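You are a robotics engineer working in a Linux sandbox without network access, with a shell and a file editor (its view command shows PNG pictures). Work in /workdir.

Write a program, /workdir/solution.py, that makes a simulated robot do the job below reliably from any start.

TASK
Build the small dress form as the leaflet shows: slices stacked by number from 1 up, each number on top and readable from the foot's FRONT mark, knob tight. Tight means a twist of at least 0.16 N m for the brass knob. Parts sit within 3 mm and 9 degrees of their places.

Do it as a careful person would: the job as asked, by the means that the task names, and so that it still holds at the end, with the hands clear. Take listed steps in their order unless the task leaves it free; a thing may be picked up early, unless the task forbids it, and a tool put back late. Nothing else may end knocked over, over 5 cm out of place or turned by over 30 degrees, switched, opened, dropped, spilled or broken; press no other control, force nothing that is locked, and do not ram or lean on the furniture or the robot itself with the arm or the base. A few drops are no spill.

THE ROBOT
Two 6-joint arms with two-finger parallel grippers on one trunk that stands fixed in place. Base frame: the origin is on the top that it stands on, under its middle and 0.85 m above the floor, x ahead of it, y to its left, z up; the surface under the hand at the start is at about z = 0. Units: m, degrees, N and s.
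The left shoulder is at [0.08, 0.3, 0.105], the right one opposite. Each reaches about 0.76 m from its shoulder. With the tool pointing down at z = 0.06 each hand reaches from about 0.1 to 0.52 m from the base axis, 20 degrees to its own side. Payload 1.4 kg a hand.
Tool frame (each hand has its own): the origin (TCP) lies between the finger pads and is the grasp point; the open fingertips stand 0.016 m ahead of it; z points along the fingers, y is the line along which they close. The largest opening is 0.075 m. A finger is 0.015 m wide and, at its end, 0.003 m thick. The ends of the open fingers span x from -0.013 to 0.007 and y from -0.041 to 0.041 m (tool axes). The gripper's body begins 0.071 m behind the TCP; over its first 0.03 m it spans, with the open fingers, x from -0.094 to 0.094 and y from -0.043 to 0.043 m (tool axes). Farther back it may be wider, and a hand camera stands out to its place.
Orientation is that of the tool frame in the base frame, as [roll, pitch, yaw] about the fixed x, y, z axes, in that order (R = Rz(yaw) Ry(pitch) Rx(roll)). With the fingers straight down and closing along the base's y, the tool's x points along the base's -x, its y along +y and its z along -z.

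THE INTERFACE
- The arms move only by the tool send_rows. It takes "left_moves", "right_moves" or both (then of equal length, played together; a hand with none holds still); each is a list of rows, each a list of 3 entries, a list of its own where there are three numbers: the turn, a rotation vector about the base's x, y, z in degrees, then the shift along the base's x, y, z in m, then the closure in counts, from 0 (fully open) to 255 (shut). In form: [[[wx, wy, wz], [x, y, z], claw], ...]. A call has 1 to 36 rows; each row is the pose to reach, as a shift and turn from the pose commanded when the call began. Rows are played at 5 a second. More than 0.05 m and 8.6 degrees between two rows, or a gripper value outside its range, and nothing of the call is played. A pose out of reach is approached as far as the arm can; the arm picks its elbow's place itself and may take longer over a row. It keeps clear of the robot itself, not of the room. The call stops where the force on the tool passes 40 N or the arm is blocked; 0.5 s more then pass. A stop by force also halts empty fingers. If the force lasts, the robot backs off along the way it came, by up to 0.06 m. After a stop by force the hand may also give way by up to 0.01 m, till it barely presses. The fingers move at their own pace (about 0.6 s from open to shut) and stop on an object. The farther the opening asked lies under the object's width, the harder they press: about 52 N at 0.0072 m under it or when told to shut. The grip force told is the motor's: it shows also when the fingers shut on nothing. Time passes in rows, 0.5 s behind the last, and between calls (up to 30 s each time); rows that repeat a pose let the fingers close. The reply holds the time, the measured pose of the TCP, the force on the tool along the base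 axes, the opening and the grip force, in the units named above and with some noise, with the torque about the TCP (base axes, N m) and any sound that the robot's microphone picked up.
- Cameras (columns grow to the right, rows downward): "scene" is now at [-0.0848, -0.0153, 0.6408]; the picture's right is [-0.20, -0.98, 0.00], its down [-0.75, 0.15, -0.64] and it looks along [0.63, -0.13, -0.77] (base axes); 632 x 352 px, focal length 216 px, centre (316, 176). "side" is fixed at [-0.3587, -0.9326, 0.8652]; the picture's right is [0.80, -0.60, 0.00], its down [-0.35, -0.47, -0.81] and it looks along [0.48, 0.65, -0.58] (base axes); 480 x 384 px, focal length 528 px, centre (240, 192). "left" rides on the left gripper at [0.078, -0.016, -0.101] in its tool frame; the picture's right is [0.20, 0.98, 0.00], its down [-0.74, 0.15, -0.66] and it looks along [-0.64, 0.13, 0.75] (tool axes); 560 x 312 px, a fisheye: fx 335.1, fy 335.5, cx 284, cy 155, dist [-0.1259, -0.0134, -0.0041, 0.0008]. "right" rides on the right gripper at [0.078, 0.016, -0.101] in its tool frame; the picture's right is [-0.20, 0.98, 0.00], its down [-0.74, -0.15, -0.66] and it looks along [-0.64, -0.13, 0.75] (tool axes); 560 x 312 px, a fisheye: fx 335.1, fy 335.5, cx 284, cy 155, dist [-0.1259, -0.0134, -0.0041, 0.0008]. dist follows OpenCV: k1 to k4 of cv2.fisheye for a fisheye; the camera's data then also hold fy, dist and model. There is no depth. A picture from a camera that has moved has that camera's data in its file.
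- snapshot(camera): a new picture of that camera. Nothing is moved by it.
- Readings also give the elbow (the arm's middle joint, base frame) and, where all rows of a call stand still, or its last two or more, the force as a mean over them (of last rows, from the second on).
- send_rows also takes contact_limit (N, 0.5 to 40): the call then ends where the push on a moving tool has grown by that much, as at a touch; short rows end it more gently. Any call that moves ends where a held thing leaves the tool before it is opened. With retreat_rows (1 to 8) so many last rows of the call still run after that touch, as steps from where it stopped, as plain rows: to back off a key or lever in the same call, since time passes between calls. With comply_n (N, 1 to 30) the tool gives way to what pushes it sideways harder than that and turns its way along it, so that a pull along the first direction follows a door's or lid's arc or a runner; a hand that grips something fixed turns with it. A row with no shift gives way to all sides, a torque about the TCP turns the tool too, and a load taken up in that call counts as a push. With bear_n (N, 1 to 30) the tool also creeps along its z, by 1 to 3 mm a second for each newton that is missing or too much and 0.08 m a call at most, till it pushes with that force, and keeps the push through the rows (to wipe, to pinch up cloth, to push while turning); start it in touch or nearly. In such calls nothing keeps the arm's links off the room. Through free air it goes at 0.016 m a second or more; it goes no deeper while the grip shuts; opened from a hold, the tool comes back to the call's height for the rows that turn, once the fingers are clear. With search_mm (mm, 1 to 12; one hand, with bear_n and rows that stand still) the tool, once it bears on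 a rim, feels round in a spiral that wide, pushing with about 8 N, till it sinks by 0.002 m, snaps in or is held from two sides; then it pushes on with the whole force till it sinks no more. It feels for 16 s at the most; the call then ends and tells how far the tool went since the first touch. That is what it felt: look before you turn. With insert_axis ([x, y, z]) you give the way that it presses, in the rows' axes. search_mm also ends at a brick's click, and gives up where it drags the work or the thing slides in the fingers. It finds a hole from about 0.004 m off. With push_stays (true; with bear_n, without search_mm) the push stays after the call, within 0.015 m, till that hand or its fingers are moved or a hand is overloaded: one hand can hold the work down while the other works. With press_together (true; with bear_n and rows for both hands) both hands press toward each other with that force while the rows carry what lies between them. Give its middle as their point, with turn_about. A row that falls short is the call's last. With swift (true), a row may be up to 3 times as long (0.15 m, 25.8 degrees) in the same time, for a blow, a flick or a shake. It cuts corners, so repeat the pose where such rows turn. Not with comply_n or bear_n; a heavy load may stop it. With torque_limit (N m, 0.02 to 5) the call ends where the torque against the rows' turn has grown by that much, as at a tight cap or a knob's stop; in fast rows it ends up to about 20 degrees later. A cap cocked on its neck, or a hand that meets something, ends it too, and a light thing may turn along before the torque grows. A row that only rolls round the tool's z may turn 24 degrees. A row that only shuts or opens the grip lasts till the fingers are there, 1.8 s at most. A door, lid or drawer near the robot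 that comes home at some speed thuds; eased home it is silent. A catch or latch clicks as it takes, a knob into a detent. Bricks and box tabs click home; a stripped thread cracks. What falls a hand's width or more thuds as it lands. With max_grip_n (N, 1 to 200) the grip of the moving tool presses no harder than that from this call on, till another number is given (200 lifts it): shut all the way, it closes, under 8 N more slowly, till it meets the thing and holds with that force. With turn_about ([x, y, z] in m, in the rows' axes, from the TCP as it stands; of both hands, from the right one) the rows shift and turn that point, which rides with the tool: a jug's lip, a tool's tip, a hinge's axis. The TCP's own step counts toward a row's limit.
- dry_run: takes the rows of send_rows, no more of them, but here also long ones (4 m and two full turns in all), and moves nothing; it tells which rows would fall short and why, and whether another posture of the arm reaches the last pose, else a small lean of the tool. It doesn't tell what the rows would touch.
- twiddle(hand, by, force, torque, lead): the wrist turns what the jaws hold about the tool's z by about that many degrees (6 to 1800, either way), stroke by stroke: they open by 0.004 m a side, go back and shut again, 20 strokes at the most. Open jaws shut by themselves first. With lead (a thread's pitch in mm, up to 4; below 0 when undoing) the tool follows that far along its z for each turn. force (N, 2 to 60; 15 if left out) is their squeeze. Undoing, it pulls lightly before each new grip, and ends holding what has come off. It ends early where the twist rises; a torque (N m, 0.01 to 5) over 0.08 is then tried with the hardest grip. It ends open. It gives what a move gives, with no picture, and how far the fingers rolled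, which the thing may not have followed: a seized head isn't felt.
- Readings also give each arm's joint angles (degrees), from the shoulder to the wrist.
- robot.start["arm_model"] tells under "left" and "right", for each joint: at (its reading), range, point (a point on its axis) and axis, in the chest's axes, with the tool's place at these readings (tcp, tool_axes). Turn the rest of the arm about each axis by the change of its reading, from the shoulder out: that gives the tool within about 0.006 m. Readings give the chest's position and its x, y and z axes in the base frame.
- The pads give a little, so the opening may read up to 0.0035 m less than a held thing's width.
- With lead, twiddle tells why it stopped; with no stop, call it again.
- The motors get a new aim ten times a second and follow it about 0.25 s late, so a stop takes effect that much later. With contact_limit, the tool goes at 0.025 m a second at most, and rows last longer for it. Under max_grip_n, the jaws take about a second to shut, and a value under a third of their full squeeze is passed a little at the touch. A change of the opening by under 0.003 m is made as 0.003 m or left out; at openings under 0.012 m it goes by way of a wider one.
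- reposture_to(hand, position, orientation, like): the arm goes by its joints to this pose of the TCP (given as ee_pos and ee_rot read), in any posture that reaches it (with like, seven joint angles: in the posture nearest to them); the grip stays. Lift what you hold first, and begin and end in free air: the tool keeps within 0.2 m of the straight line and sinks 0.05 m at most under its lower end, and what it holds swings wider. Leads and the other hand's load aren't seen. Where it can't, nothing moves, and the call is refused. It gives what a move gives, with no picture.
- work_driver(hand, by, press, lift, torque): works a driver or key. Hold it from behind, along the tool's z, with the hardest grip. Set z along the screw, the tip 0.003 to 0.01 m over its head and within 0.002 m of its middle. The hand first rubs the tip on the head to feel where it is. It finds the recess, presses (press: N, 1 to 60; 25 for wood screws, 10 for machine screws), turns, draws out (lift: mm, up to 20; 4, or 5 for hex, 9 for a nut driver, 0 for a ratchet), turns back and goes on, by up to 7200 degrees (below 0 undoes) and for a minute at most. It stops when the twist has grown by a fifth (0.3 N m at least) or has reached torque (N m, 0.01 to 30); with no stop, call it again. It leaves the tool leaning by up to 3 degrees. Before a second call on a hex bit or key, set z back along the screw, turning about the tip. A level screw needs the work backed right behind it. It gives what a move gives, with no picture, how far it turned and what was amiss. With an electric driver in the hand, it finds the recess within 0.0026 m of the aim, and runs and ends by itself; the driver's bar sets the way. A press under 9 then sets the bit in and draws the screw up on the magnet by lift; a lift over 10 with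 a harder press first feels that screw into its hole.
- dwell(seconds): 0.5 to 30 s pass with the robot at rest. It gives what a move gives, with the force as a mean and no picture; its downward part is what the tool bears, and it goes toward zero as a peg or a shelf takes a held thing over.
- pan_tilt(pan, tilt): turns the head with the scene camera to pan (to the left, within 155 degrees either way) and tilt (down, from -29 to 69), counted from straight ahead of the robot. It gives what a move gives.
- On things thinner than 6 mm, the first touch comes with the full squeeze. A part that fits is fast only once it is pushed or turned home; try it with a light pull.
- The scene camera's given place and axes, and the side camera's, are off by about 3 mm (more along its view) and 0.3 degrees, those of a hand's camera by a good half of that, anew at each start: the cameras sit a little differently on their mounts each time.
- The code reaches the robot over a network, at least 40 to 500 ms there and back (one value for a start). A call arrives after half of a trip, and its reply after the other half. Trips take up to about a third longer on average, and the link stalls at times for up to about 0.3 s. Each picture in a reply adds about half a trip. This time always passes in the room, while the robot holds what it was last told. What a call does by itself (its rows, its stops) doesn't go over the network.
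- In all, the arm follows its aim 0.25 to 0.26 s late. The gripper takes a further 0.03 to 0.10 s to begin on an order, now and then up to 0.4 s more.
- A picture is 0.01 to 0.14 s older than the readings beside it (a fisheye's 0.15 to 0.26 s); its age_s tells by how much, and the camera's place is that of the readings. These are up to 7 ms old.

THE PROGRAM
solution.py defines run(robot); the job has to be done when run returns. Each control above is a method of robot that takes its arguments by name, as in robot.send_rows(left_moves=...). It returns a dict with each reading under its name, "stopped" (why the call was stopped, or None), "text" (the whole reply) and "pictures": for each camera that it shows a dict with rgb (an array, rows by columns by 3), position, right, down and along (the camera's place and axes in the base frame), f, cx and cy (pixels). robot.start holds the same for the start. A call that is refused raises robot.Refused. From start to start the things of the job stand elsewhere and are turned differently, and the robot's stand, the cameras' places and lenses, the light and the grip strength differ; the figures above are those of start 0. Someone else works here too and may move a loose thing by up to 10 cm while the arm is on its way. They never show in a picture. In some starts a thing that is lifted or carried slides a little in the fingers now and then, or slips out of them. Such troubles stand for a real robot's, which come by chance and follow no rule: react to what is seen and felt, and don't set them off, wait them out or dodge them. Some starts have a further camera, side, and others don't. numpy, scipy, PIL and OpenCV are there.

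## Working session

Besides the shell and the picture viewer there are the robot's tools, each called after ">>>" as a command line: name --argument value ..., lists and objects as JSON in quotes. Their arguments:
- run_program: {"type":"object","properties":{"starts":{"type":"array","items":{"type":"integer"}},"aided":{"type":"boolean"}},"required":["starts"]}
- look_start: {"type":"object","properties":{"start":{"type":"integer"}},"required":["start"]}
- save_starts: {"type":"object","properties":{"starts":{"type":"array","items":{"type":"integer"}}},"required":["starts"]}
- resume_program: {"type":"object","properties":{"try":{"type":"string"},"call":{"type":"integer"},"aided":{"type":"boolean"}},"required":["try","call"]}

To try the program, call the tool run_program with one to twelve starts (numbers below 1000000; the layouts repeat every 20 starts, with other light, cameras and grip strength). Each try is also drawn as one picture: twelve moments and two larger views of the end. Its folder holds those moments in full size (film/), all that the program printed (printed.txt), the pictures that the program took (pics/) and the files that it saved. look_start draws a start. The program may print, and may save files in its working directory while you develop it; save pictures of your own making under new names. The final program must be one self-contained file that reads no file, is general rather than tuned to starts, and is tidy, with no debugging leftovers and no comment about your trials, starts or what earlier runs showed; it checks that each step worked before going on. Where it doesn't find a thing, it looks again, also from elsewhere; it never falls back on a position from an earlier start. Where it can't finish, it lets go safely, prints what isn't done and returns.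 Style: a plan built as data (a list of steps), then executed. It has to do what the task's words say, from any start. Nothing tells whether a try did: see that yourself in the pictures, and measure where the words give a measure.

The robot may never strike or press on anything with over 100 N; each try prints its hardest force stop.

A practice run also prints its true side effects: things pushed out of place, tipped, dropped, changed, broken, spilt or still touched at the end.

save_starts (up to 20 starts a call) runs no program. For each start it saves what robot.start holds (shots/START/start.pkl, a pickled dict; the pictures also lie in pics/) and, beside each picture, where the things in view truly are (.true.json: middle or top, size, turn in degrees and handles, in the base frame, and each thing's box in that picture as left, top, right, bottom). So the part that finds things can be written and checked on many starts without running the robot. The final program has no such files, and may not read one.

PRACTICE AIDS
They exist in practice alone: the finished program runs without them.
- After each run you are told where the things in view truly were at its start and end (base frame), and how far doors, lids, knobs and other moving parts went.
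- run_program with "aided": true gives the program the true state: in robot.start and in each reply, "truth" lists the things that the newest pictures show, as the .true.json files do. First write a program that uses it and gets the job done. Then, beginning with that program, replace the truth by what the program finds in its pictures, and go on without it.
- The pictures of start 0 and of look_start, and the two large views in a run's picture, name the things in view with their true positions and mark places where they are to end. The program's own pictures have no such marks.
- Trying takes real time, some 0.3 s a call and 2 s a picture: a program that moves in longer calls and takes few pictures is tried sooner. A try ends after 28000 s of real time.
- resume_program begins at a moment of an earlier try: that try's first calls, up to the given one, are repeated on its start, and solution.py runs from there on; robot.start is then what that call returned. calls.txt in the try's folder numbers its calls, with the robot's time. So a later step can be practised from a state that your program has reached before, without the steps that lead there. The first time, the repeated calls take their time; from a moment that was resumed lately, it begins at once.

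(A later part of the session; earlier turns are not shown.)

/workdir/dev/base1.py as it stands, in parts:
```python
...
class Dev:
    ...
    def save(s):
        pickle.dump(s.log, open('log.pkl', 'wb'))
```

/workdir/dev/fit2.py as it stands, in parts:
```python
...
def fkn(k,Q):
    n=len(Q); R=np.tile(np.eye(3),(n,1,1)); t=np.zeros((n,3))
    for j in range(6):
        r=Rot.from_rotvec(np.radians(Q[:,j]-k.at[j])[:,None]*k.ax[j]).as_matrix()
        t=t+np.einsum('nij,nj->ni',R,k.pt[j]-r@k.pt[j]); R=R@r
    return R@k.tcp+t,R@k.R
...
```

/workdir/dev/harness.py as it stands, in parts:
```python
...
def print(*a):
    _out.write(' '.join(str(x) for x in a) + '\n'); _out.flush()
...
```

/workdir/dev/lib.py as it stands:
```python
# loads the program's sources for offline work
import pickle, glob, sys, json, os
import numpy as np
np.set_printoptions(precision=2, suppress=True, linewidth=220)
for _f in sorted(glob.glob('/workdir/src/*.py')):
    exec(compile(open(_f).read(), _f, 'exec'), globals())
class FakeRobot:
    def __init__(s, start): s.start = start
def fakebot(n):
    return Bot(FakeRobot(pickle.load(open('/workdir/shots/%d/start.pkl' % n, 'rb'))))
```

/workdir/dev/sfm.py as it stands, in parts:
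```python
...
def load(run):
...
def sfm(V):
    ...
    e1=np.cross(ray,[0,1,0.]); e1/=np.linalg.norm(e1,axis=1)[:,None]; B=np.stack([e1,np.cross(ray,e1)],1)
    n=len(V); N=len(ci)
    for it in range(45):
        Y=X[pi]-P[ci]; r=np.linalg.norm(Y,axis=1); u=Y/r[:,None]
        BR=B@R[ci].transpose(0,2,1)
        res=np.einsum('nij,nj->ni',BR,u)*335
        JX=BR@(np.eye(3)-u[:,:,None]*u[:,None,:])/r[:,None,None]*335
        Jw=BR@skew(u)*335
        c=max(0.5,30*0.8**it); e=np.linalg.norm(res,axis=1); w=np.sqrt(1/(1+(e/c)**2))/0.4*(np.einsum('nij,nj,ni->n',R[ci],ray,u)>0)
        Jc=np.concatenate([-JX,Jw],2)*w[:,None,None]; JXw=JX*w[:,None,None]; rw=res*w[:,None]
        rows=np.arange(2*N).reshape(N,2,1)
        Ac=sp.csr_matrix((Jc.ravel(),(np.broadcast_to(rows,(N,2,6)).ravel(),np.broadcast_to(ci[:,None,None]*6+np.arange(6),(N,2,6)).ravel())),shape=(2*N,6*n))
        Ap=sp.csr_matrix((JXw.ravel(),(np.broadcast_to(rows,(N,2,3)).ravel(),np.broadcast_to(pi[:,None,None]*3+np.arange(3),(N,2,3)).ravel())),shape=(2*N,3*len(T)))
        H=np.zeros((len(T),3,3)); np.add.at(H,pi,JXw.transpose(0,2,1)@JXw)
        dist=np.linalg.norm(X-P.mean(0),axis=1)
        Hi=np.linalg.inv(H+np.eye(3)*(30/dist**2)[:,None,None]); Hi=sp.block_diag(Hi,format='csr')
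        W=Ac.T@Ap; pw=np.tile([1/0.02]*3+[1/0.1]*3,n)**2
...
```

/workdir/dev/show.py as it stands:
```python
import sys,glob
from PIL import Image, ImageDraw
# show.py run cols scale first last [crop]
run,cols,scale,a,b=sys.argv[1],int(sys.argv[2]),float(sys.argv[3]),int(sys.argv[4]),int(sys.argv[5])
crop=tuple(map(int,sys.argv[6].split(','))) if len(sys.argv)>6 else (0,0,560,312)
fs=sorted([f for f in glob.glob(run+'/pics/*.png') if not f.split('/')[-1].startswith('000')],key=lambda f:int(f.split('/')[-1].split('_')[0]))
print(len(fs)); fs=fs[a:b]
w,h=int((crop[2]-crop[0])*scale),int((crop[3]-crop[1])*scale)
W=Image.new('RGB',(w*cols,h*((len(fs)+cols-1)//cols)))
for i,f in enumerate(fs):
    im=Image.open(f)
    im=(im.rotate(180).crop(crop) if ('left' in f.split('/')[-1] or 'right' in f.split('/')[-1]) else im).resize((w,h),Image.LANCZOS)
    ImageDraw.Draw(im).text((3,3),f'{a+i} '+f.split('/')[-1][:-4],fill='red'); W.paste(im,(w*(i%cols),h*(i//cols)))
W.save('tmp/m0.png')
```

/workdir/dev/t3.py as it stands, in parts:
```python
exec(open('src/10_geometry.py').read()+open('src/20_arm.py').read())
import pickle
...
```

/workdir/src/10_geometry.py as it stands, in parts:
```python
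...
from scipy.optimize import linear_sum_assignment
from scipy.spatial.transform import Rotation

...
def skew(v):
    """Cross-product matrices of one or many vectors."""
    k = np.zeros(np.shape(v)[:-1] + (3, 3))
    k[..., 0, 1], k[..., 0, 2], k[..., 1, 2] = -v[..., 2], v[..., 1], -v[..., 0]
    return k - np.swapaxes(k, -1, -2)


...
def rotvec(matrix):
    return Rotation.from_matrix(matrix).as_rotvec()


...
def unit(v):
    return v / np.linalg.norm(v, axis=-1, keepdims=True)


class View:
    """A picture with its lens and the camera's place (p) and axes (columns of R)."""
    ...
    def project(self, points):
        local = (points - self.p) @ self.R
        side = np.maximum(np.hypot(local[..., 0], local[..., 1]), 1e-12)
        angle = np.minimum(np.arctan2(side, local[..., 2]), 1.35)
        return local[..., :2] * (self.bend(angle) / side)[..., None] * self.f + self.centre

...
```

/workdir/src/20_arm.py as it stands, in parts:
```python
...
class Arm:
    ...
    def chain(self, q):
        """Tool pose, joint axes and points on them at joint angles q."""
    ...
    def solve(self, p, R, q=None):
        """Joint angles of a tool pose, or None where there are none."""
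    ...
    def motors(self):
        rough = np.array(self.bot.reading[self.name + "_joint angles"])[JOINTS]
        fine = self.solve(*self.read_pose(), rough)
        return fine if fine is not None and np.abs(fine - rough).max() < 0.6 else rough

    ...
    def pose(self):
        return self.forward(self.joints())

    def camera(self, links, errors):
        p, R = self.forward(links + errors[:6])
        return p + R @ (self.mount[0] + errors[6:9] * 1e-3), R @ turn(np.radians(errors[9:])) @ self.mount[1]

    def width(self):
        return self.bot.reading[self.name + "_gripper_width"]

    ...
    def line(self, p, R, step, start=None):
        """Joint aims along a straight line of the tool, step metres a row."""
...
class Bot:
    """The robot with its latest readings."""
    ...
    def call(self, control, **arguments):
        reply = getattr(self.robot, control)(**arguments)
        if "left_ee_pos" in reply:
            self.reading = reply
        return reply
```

View /workdir/tmp/m0.png

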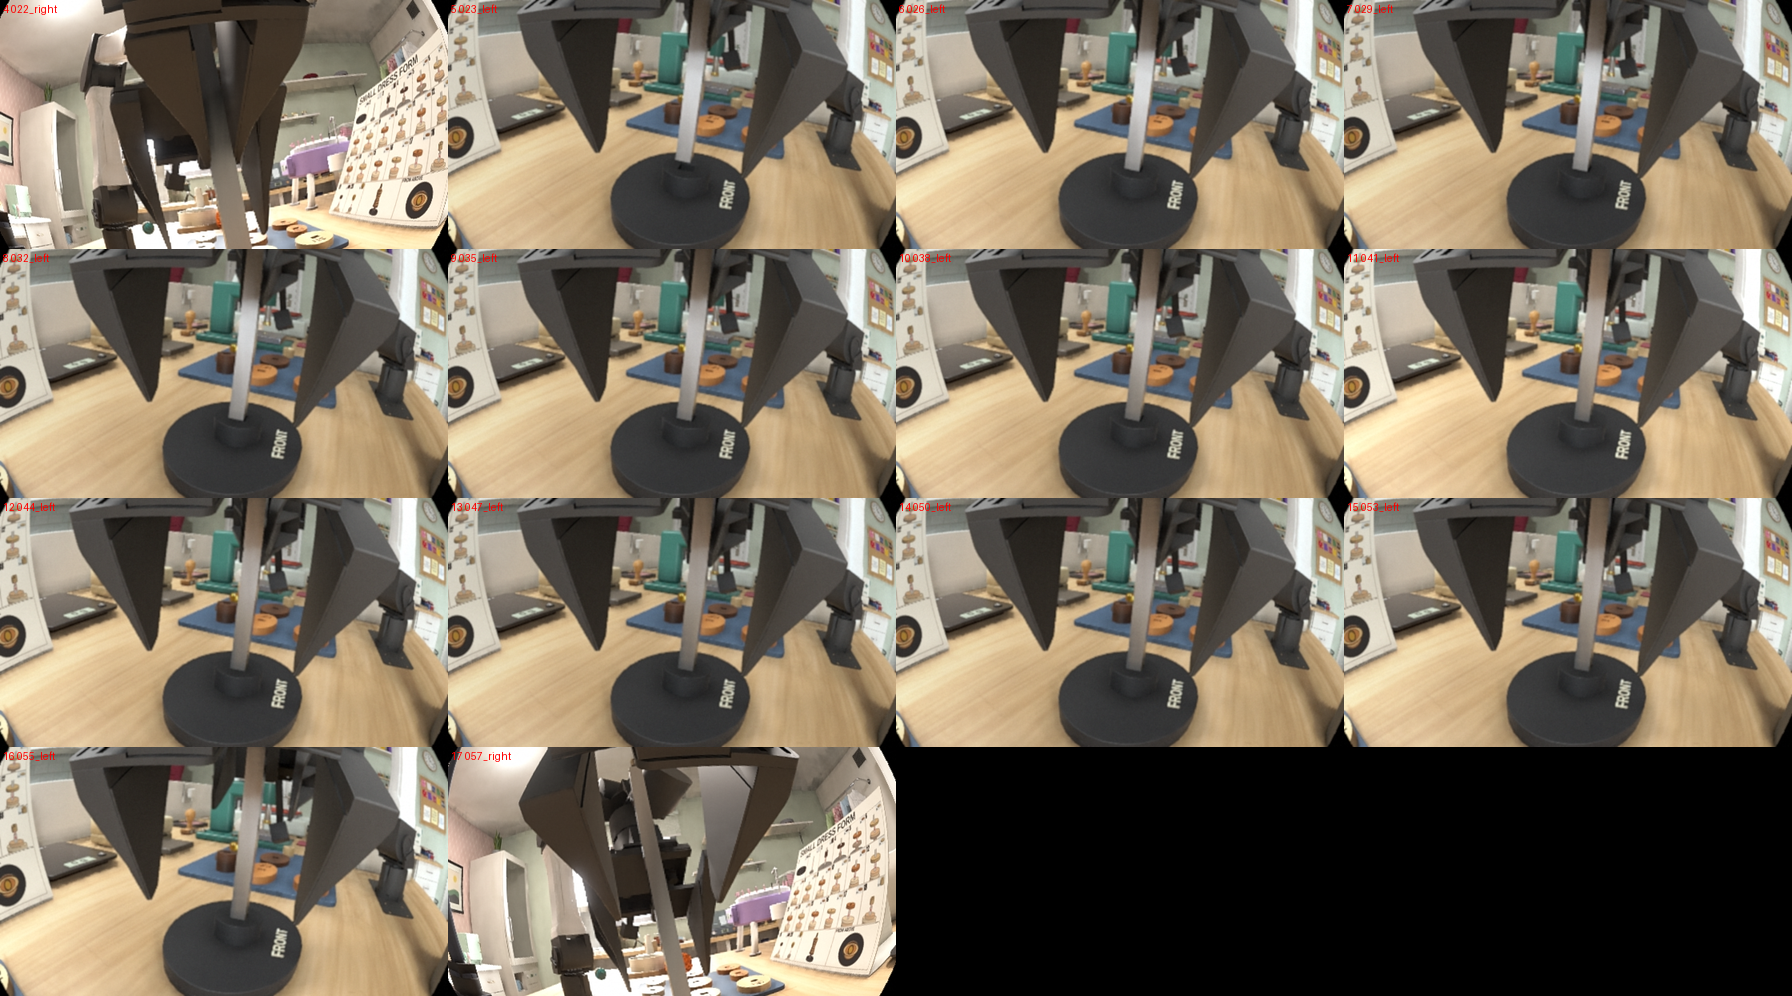

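```bash
cd /workdir && cat > src/30_calibration.py <<'EOF'
# ---------------------------------------------------------------- calibration

ERROR_SPREAD = np.array([2.0] * 6 + [2.0] * 3 + [0.2] * 3)
POSE_SPREAD = np.r_[[0.0004] * 3, np.radians([0.07] * 3)]


def feature_tracks(views):
    """Features seen in three or more views, as arrays of view number, track number and ray."""
    brightness = np.percentile([view.rgb.max(2) for view in views], 70, axis=0)
    free = cv2.erode((brightness > 0.55 * np.median(brightness)).astype(np.uint8), np.ones((9, 9)))
    sift, rays, marks = cv2.SIFT_create(1200, contrastThreshold=0.015), [], []
    for view in views:
        keys, described = sift.detectAndCompute(cv2.cvtColor(view.rgb, cv2.COLOR_RGB2GRAY), free)
        rays.append(view.rays(np.array([key.pt for key in keys]) - 0.25))
        marks.append(np.sqrt(described / described.sum(1, keepdims=True)))
    first = np.cumsum([0] + [len(r) for r in rays])
    links = []
    for i, j in zip(*np.triu_indices(len(views), 1)):
        alike = marks[i] @ marks[j].T
        best = alike.argmax(1)
        gaps = np.sqrt(np.maximum(1 - np.partition(alike, -2, axis=1)[:, -2:], 0))
        a = np.flatnonzero((gaps[:, 1] < 0.75 * gaps[:, 0]) & (alike.argmax(0)[best] == np.arange(len(best))))
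        across = unit(np.cross(views[j].p - views[i].p, rays[i][a] @ views[i].R.T))
        a = a[np.abs((across * (rays[j][best[a]] @ views[j].R.T)).sum(1)) < 0.2]
        if len(a) < 15:
            continue
        flat = [ray[:, :2] / ray[:, 2:] for ray in (rays[i][a], rays[j][best[a]])]
        agree = cv2.findEssentialMat(*flat, np.eye(3), cv2.USAC_ACCURATE, 0.999, 0.003)[1]
        if agree is not None and agree.sum() >= 14:
            links.append(np.c_[first[i] + a, first[j] + best[a]][agree[:, 0] > 0])
    links = np.vstack(links)
    graph = sparse.coo_matrix((np.ones(len(links)), links.T), shape=(first[-1], first[-1]))
    track = connected_components(graph, directed=False)[1]
    seen_in = np.repeat(np.arange(len(views)), np.diff(first))
    size = np.bincount(track)
    distinct = np.bincount(np.unique(np.c_[track, seen_in], axis=0)[:, 0])
    keep = ((size >= 3) & (size == distinct))[track]
    return seen_in[keep], np.unique(track[keep], return_inverse=True)[1], np.vstack(rays)[keep]


def summed(index, values):
    total = np.zeros((index.max() + 1,) + values.shape[1:])
    np.add.at(total, index, values)
    return total


def calibrate(arm, views):
    """Fit the arm's errors to its pictures by bundle adjustment; gives the feature points."""
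    seen, track, ray = feature_tracks(views)
    n, errors = len(views), arm.errors.copy()
    p, R = np.array([view.p for view in views]), np.array([view.R for view in views])
    way = np.einsum("nij,nj->ni", R[seen], ray)
    off_ray = 1.001 * np.eye(3) - way[:, :, None] * way[:, None, :]
    points = np.linalg.solve(summed(track, off_ray), summed(track, off_ray @ (p[seen] + 0.6 * way)[..., None]))[..., 0]
    first = unit(np.cross(ray, [0, 1.0, 0]))
    across = np.stack([first, np.cross(ray, first)], 1) * 335
    for step in range(50):
        distance = np.linalg.norm(points[track] - p[seen], axis=1)
        way = (points[track] - p[seen]) / distance[:, None]
        basis = across @ R[seen].transpose(0, 2, 1)
        miss = np.einsum("nij,nj->ni", basis, way)
        ahead = np.einsum("nij,nj,ni->n", R[seen], ray, way) > 0
        weight = ahead / (0.4 ** 2 * (1 + (miss ** 2).sum(1) / max(0.5, 30 * 0.8 ** step) ** 2))
        by_point = basis @ (np.eye(3) - way[:, :, None] * way[:, None, :]) / distance[:, None, None]
        by_camera = np.concatenate([-by_point, basis @ skew(way)], 2)
        point_t, camera_t = (d.transpose(0, 2, 1) * weight[:, None, None] for d in (by_point, by_camera))
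        point_h, point_g = summed(track, point_t @ by_point), summed(track, point_t @ miss[..., None])
        point_h += np.eye(3) * (30 / ((points - p.mean(0)) ** 2).sum(1))[:, None, None]
        inverse = np.linalg.inv(point_h)
        mixed = np.zeros((len(points), n, 6, 3))
        mixed[track, seen] = camera_t @ by_point
        mixed = mixed.reshape(len(points), 6 * n, 3)
        reduced = mixed @ inverse
        h, g = np.zeros((6 * n + 12, 6 * n + 12)), np.zeros(6 * n + 12)
        h[:-12, :-12] = -np.tensordot(reduced, mixed, ([0, 2], [0, 2]))
        g[:-12] = -(reduced @ point_g).sum(0)[:, 0]
        for i, view in enumerate(views):
            own, mine = slice(6 * i, 6 * i + 6), seen == i
            h[own, own] += (camera_t[mine] @ by_camera[mine]).sum(0)
            g[own] += (camera_t[mine] @ miss[mine, :, None]).sum(0)[:, 0]
            at, turned = arm.camera(view.links, errors)
            tie = np.zeros((6, len(g)))
            tie[:, own], tie[:, -12:] = np.eye(6), -arm.camera_jacobian(view.links, errors)
            gap = np.r_[p[i] - at, rotvec(R[i] @ turned.T)] / POSE_SPREAD
            tie /= POSE_SPREAD[:, None]
            trust = 1 / np.sqrt(1 + (gap ** 2).sum() / 12) * min(1.0, 1e-3 * 1.4 ** step)
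            h, g = h + trust * tie.T @ tie, g + trust * tie.T @ gap
        h[-12:, -12:] += np.diag(ERROR_SPREAD ** -2)
        g[-12:] += errors / ERROR_SPREAD ** 2
        change = -np.linalg.solve(h, g)
        points = points - (inverse @ (point_g + (change[:-12] @ mixed)[..., None]))[..., 0]
        errors, change = errors + change[-12:], change[:-12].reshape(n, 6)
        p, R = p + change[:, :3], Rotation.from_rotvec(change[:, 3:]).as_matrix() @ R
    for i, view in enumerate(views):
        view.p, view.R = p[i], R[i]
    arm.errors = errors
    arm.covariance = np.linalg.inv(h)[-12:, -12:]
    return points[np.linalg.eigvalsh(inverse)[:, -1] < 0.003 ** 2]
EOF
python3 - <<'EOF'
s=open('src/20_arm.py').read()
s=s.replace("""    def width(self):""","""    def camera_jacobian(self, links, errors):
        p, R, axes, points = self.chain(links + errors[:6])
        by_joint = np.vstack([np.cross(axes, self.camera(links, errors)[0] - points).T, axes.T])
        return np.hstack([np.radians(by_joint), np.kron(np.diag([1e-3, np.radians(1)]), R)])

    def width(self):""")
open('src/20_arm.py','w').write(s)
s=open('src/10_geometry.py').read()
s=s.replace("from scipy.spatial","from scipy.sparse.csgraph import connected_components\nfrom scipy.spatial")
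open('src/10_geometry.py','w').write(s)
EOF
cat > dev/t5.py <<'EOF'
from lib import *
import time
def old(run):
    L=pickle.load(open(run+'/log.pkl','rb')); b=Bot(FakeRobot(L[0][1])); V={'left':[],'right':[]}
    for tag,o,x in L[1:]:
        for h,pic in o.get('pictures',{}).items():
            if h in V:
                a=getattr(b,h); b.reading=x['last']; a.command=x['qc'][h]
                v=View(pic); v.links=a.links(); v.p,v.R=a.camera(v.links,a.errors); V[h].append(v)
    return b,V
def plane(X):
    m=(np.abs(X[:,2])<.02)&(X[:,0]>.05)&(X[:,0]<.52)&(np.abs(X[:,1])<.135); Y=X[m]; c=np.zeros(3); A=np.c_[np.ones(len(Y)),Y[:,0]-.3,Y[:,1]]
    c[0]=np.median(Y[:,2]) if len(Y) else 0
    for s in (.005,.003,.002,.001,.001,.0005,.0005):
        w=1/(1+((A@c-Y[:,2])/s)**2); c=np.linalg.lstsq(A*w[:,None],Y[:,2]*w,rcond=None)[0]
    return len(Y),c[0]*1e3,np.degrees(c[1:])
if __name__=='__main__':
  for run in ('runs/004_start13','runs/004_start10','runs/004_start8'):
    b,V=old(run)
    for h in V:
        a=getattr(b,h); W=V[h][3:]
        t=time.time(); X=calibrate(a,W)
        print(run,h,len(W),len(X),'%.1fs'%(time.time()-t),a.errors,'\n    sd',np.sqrt(np.diag(a.covariance)),plane(X))
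        r=np.array([np.r_[(v.p-a.camera(v.links,a.errors)[0])*1e3,np.degrees(rotvec(v.R@a.camera(v.links,a.errors)[1].T))] for v in W]); print('    res',r.std(0))
        pickle.dump((X,W,a.errors),open('tmp/cal_%s_%s.pkl'%(run[-2:],h),'wb')) if 0 else np.save('tmp/X_%s_%s.npy'%(run[-2:],h),X)
EOF
python3 dev/t5.py
```

```text
runs/004_start13 left 42 1083 11.4s [-0.4   0.2  -0.4   4.05 -0.7  -4.58 -1.2   1.49  0.64  0.19 -0.18  0.02] 
    sd [0.21 0.06 0.14 0.12 0.03 0.2  0.18 0.43 0.31 0.03 0.02 0.19] (17, np.float64(8.612477035873681), array([ 1.53, -2.85]))
    res [0.32 0.36 0.31 0.06 0.08 0.07]
runs/004_start13 right 44 840 12.9s [-0.52  0.51 -0.35  0.4   0.88 -0.06 -0.75  0.14 -0.17 -0.08 -0.2  -0.01] 
    sd [0.2  0.06 0.1  0.09 0.03 0.2  0.23 0.44 0.31 0.03 0.03 0.19] (88, np.float64(16.528117795776655), array([-0.59, -0.54]))
    res [0.25 0.23 0.18 0.05 0.04 0.06]
runs/004_start10 left 42 981 11.4s [ 1.02  0.59 -0.64 -1.71  1.5   0.6   1.83 -1.1  -2.97  0.14 -0.22  0.01] 
    sd [0.22 0.06 0.14 0.12 0.03 0.2  0.19 0.44 0.32 0.02 0.02 0.19] (49, np.float64(15.288827724598418), array([-0.05, -0.14]))
    res [0.24 0.28 0.19 0.08 0.06 0.07]
runs/004_start10 right 44 787 13.0s [ 0.3   0.36 -0.03  0.04  2.01  0.81  0.13  2.68 -4.1   0.01 -0.15 -0.05] 
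    sd [0.2  0.06 0.1  0.09 0.03 0.2  0.23 0.45 0.31 0.03 0.03 0.19] (74, np.float64(15.345869948371755), array([-1.12,  0.11]))
    res [0.2  0.21 0.2  0.05 0.03 0.05]
runs/004_start8 left 42 1106 11.3s [ 1.11  0.27 -0.59 -1.33  1.31  0.83 -2.18  1.18 -0.13  0.11  0.03 -0.03] 
    sd [0.21 0.06 0.14 0.12 0.03 0.2  0.18 0.43 0.31 0.02 0.02 0.19] (47, np.float64(16.317323603056835), array([-0.92,  0.36]))
    res [0.28 0.33 0.21 0.06 0.07 0.06]
runs/004_start8 right 44 803 11.8s [-0.57  0.96  0.13 -1.71 -0.39  0.42 -1.49  0.89 -0.42 -0.22 -0.18 -0.02] 
    sd [0.2  0.06 0.1  0.09 0.03 0.2  0.23 0.44 0.32 0.03 0.03 0.19] (65, np.float64(11.954210470013823), array([-1.26, -0.55]))
    res [0.26 0.27 0.21 0.07 0.04 0.07]
```

```bash
cd /workdir && cat > dev/t6.py <<'EOF'
from lib import *
import matplotlib; matplotlib.use('Agg'); import matplotlib.pyplot as plt
f,ax=plt.subplots(6,3,figsize=(18,16))
for i,(s,h) in enumerate([(s,h) for s in('13','10','t8') for h in('left','right')]):
    X=np.load('tmp/X_%s_%s.npy'%(s,h)); X=X[(np.abs(X[:,2])<.04)]*1e3
    ax[i,0].scatter(X[:,1],X[:,0],c=X[:,2],s=6,vmin=-5,vmax=30,cmap='jet'); ax[i,0].set_title(s+h)
    ax[i,1].plot(X[:,0],X[:,2],'.',ms=3); ax[i,2].plot(X[:,1],X[:,2],'.',ms=3)
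    for a in ax[i,1:]:
        a.set_ylim(-8,32)
        for z in(0,8,20): a.axhline(z,c='r',lw=.5)
plt.tight_layout(); plt.savefig('tmp/p.png',dpi=80)
EOF
python3 dev/t6.py
```

```text
Traceback (most recent call last):
  File "/workdir/dev/t6.py", line 2, in <module>
    import matplotlib; matplotlib.use('Agg'); import matplotlib.pyplot as plt
    ^^^^^^^^^^^^^^^^^
ModuleNotFoundError: No module named 'matplotlib'
```

View /workdir/tmp/p.png

```text
The path /workdir/tmp/p.png does not exist. Please provide a valid path.
```

```bash
cd /workdir && cat >> dev/lib.py <<'EOF'
def plot(x, y, xl, yl, size=(560, 260), hl=(), title='', colour=(0, 0, 200), im=None):
    if im is None: im = np.full((size[1], size[0], 3), 255, np.uint8)
    u = lambda a: ((np.asarray(a, float) - xl[0]) / (xl[1] - xl[0]) * size[0]).astype(int)
    v = lambda a: ((yl[1] - np.asarray(a, float)) / (yl[1] - yl[0]) * size[1]).astype(int)
    for z in hl: cv2.line(im, (0, int(v(z))), (size[0], int(v(z))), (255, 0, 0), 1)
    for a, b in zip(u(x), v(y)): cv2.circle(im, (int(a), int(b)), 1, colour, -1)
    cv2.putText(im, title, (4, 14), 0, .45, (0, 0, 0)); cv2.rectangle(im, (0, 0), (size[0] - 1, size[1] - 1), (0, 0, 0))
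    return im
def save(im, name='tmp/m0.png'): cv2.imwrite(name, np.ascontiguousarray(im[..., ::-1]))
def grid(ims, cols):
    ims = list(ims); h = max(i.shape[0] for i in ims); w = max(i.shape[1] for i in ims)
    ims = [np.pad(i if i.ndim == 3 else np.dstack([i] * 3), ((0, h - i.shape[0]), (0, w - i.shape[1]), (0, 0))) for i in ims]
    ims += [ims[0] * 0] * (-len(ims) % cols)
    return np.vstack([np.hstack(ims[i:i + cols]) for i in range(0, len(ims), cols)])
EOF
cat > dev/t6.py <<'EOF'
from lib import *
ims=[]
for i,(s,h) in enumerate([(s,h) for s in('13','10','t8') for h in('left','right')]):
    X=np.load('tmp/X_%s_%s.npy'%(s,h)); X=X[(np.abs(X[:,2])<.04)]*1e3
    ims+=[plot(X[:,1],X[:,0],(-600,600),(0,650),title=s+h+' top'),plot(X[:,0],X[:,2],(100,650),(-8,32),hl=(0,8,20),title='z over x'),plot(X[:,1],X[:,2],(-600,600),(-8,32),hl=(0,8,20),title='z over y')]
save(grid(ims,3))
EOF
python3 dev/t6.py
```

```text
(no output)
```

View /workdir/tmp/m0.png

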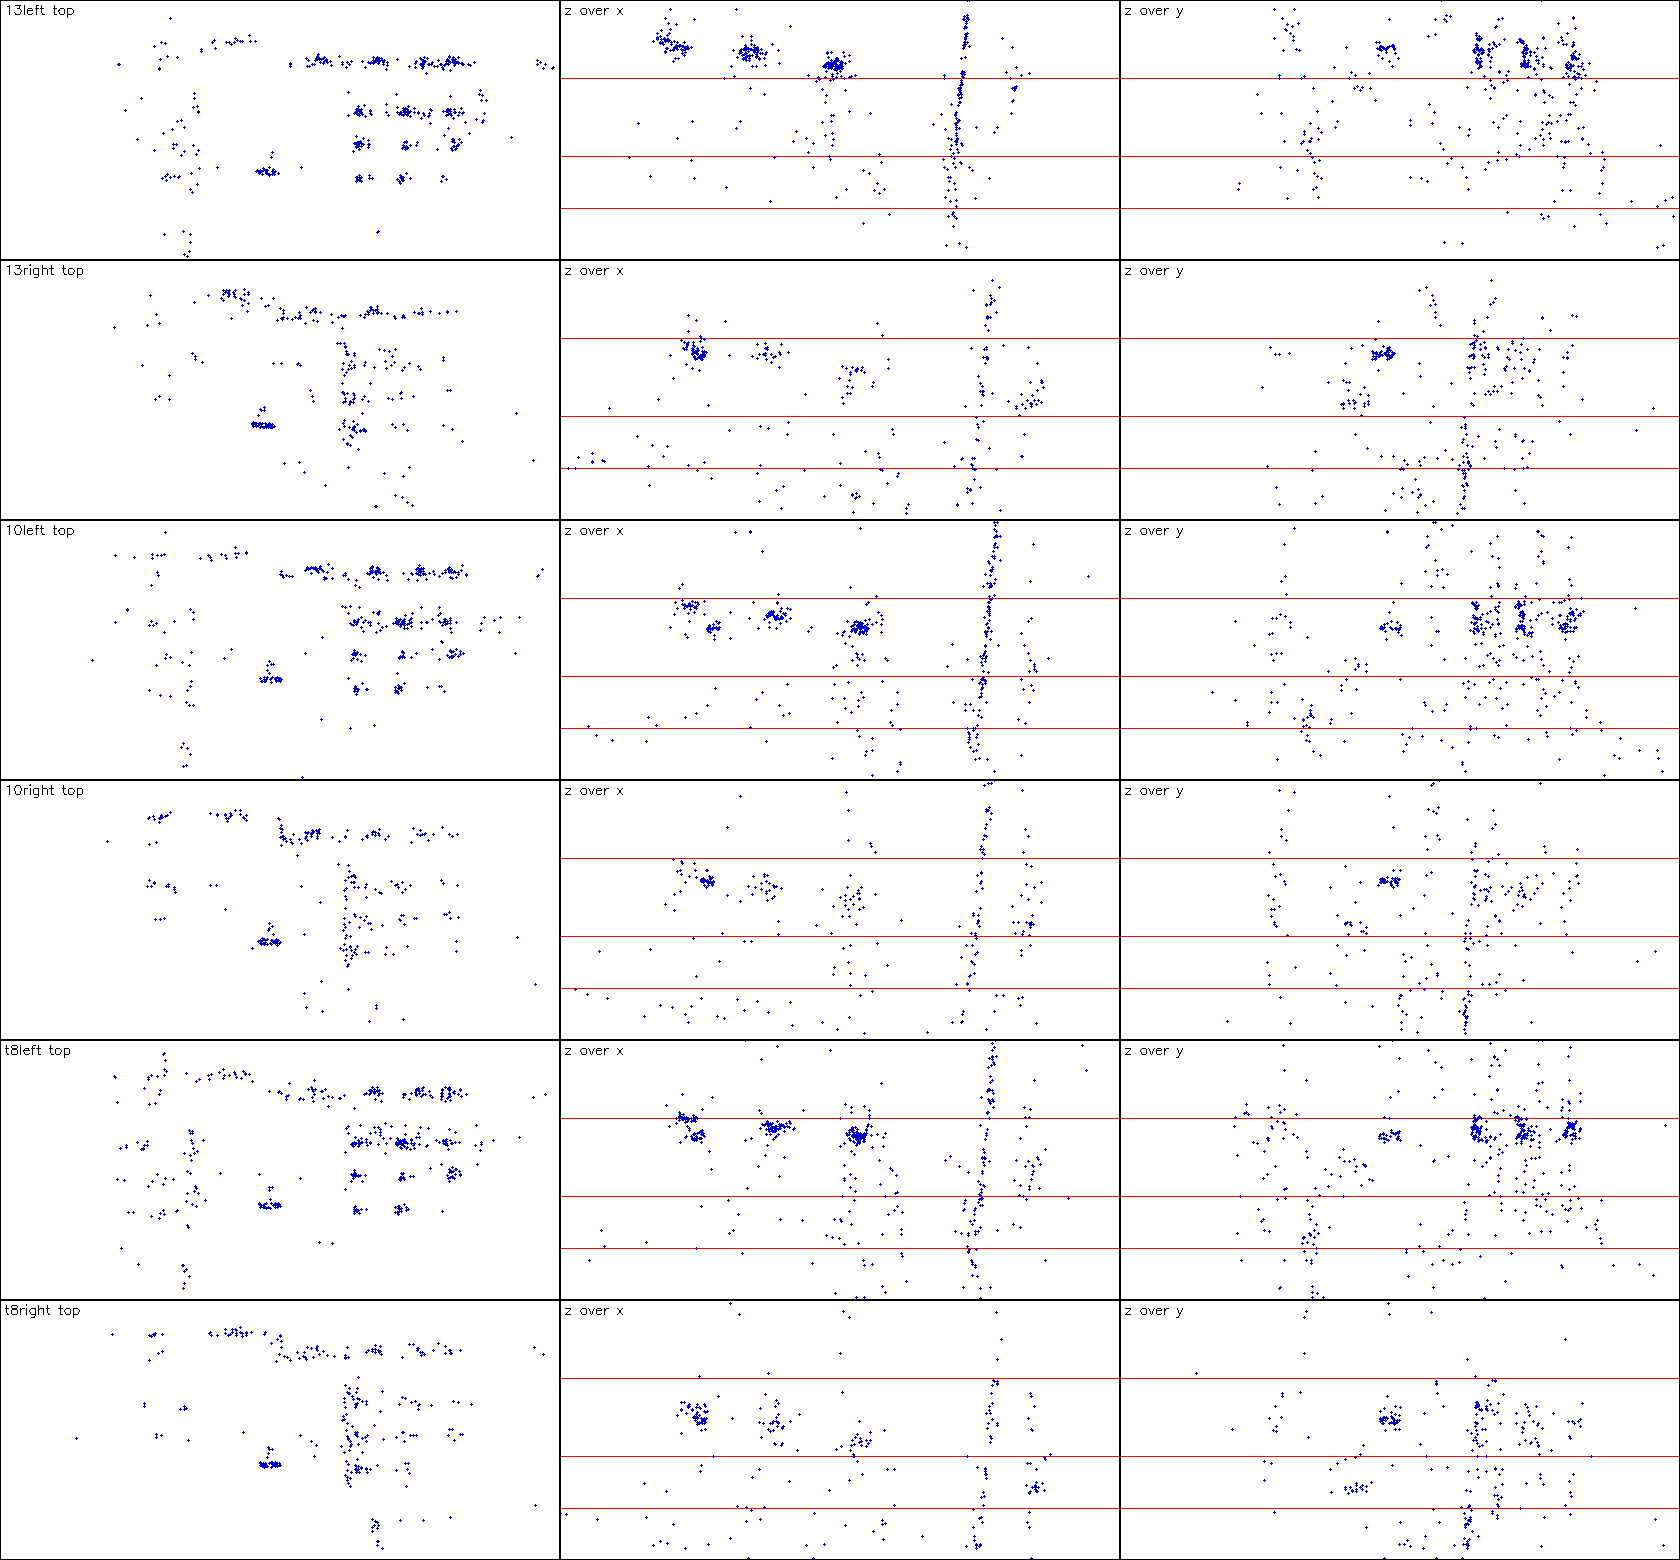

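```bash
cd /workdir && python3 dev/show.py runs/004_start10 6 0.55 0 48
```

```text
92
```

View /workdir/tmp/m0.png

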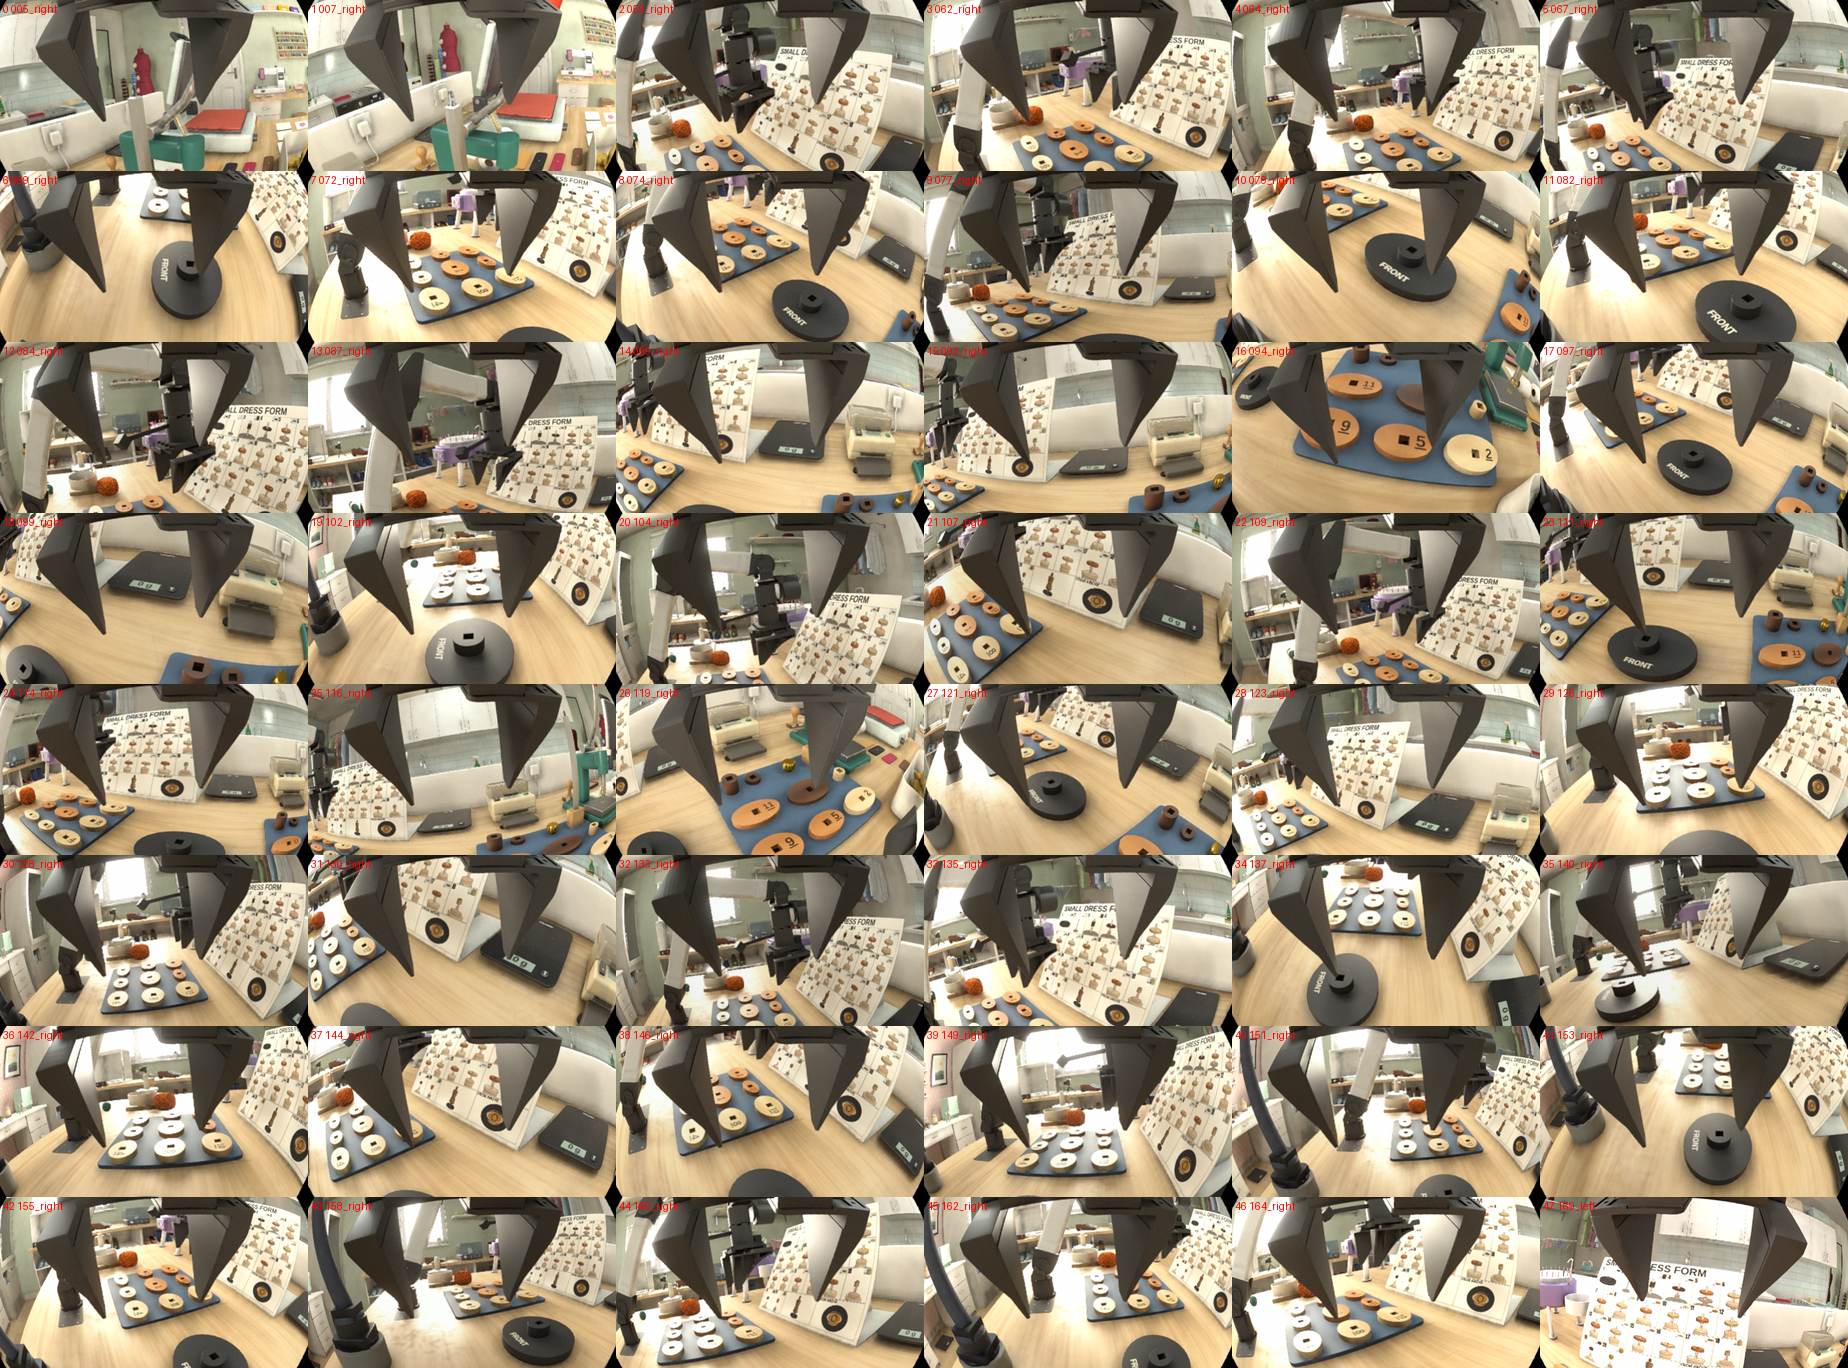

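```bash
cd /workdir && python3 dev/show.py runs/003_start13 4 0.8 0 24
```

```text
11
```

View /workdir/tmp/m0.png

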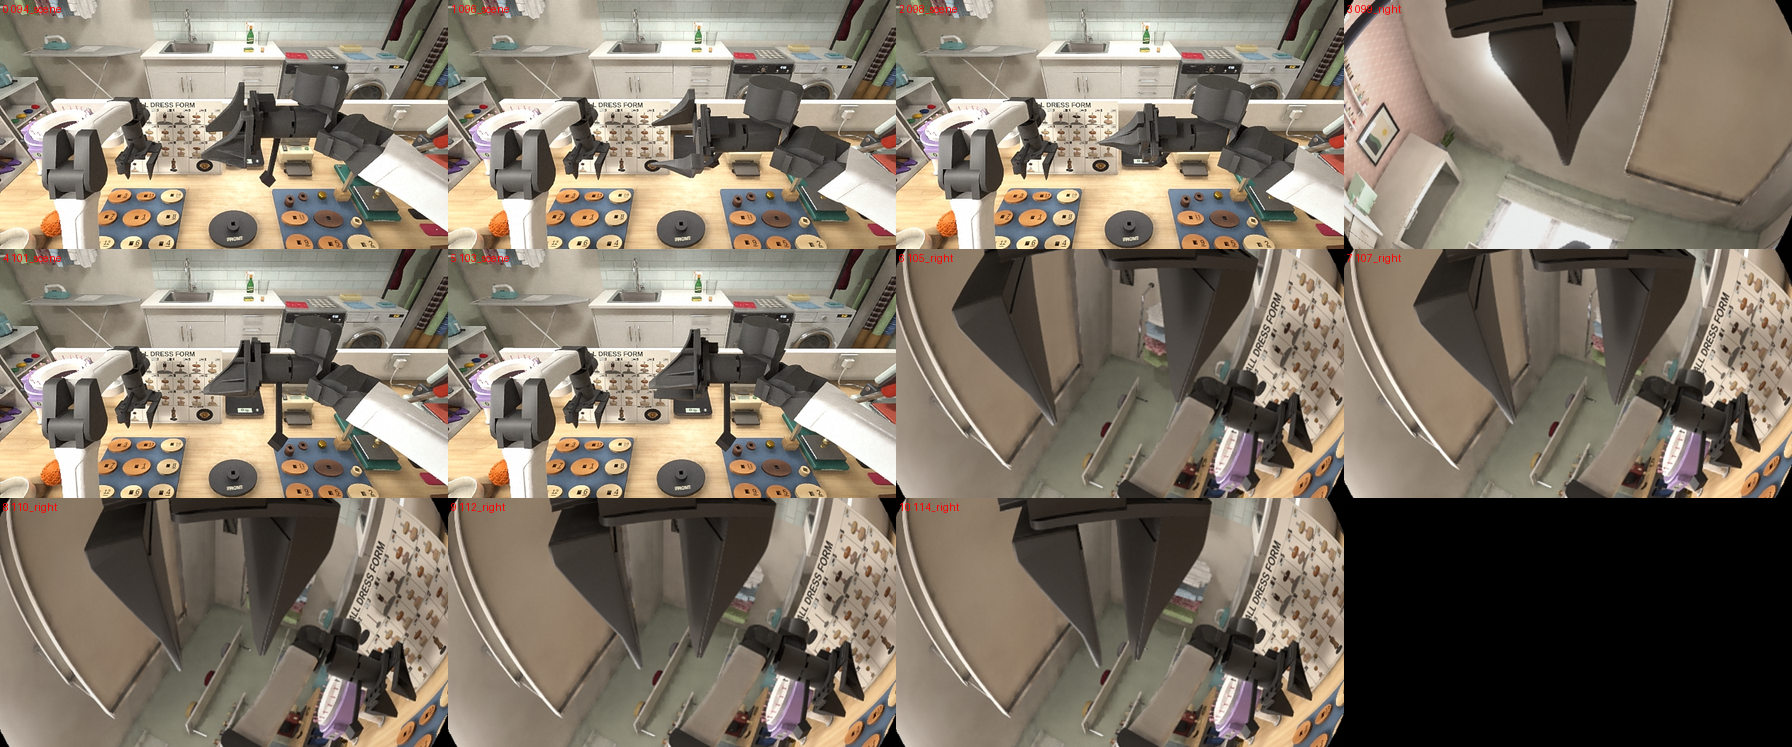

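```bash
cd /workdir && cat > dev/t7.py <<'EOF'
from lib import *
L=pickle.load(open('runs/003_start13/log.pkl','rb')); b=Bot(FakeRobot(L[0][1])); a=b.right
a.errors[:]=[0.0,.51,-.35,.4,.88,-.06,0,0,0,0,0,0]
ims=[]; last=None
for tag,o,x in L[1:]:
    if 'left_ee_pos' in o: last=o
    if 'scene' in o.get('pictures',{}):
        b.reading=last; a.command=a.motors(); p,R=a.pose(); v=View(o['pictures']['scene']); print(p,R.round(2).tolist(),a.width(),a.motors())
        # rectify on the tool plane that faces the camera
        d=np.abs(R.T@unit(v.p-p)); ax=0 if d[1]>d[0] else 1
        z,u=np.meshgrid(np.arange(.04,-.30,-.0004),np.arange(-.15,.11,.0004))
        P=p+z[...,None]*R[:,2]+u[...,None]*R[:,ax]+(-.044*R[:,0] if ax==1 else 0)
        uv=v.project(P).astype(np.float32); im=cv2.remap(v.rgb,uv[...,0],uv[...,1],cv2.INTER_CUBIC)
        im=(255*(im/255.)**.6).astype(np.uint8)
        for g in range(0,im.shape[1],50): im[::4,g]=(255,0,0); cv2.putText(im,str(40-int(g*.4)),(g,12),0,.4,(0,0,255))
        for g in range(25,im.shape[0],50): im[g,::4]=(255,0,0); cv2.putText(im,str(int(g*.4)-150),(0,g),0,.4,(0,0,255))
        ims.append(im)
save(grid([ims[i] for i in(1,2,3,4)],2))
EOF
python3 dev/t7.py
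```

```text
[0.23 0.02 0.41] [[-0.02, -1.0, 0.03], [-0.04, 0.03, 1.0], [-1.0, 0.02, -0.04]] 0.075 [ 43.54 -20.7   97.64  14.77  44.26  -1.1 ]
[0.22 0.02 0.41] [[0.51, -0.86, 0.01], [-0.03, -0.01, 1.0], [-0.86, -0.51, -0.03]] 0.075 [ 48.4  -25.01 102.2   13.88  47.94 -32.51]
[0.23 0.02 0.41] [[0.54, -0.84, 0.01], [-0.03, -0.01, 1.0], [-0.84, -0.54, -0.03]] 0.0 [ 48.45 -25.01 102.32  13.58  48.26 -34.3 ]
[0.22 0.02 0.42] [[-0.8, -0.59, 0.03], [0.01, 0.03, 1.0], [-0.59, 0.8, -0.01]] 0.0 [ 38.61 -18.79 100.47   8.19  39.25  52.69]
[0.22 0.02 0.42] [[-0.82, -0.57, 0.03], [0.02, 0.02, 1.0], [-0.58, 0.82, -0.01]] 0.0745 [ 38.64 -18.8  100.67   7.61  39.31  54.29]
```

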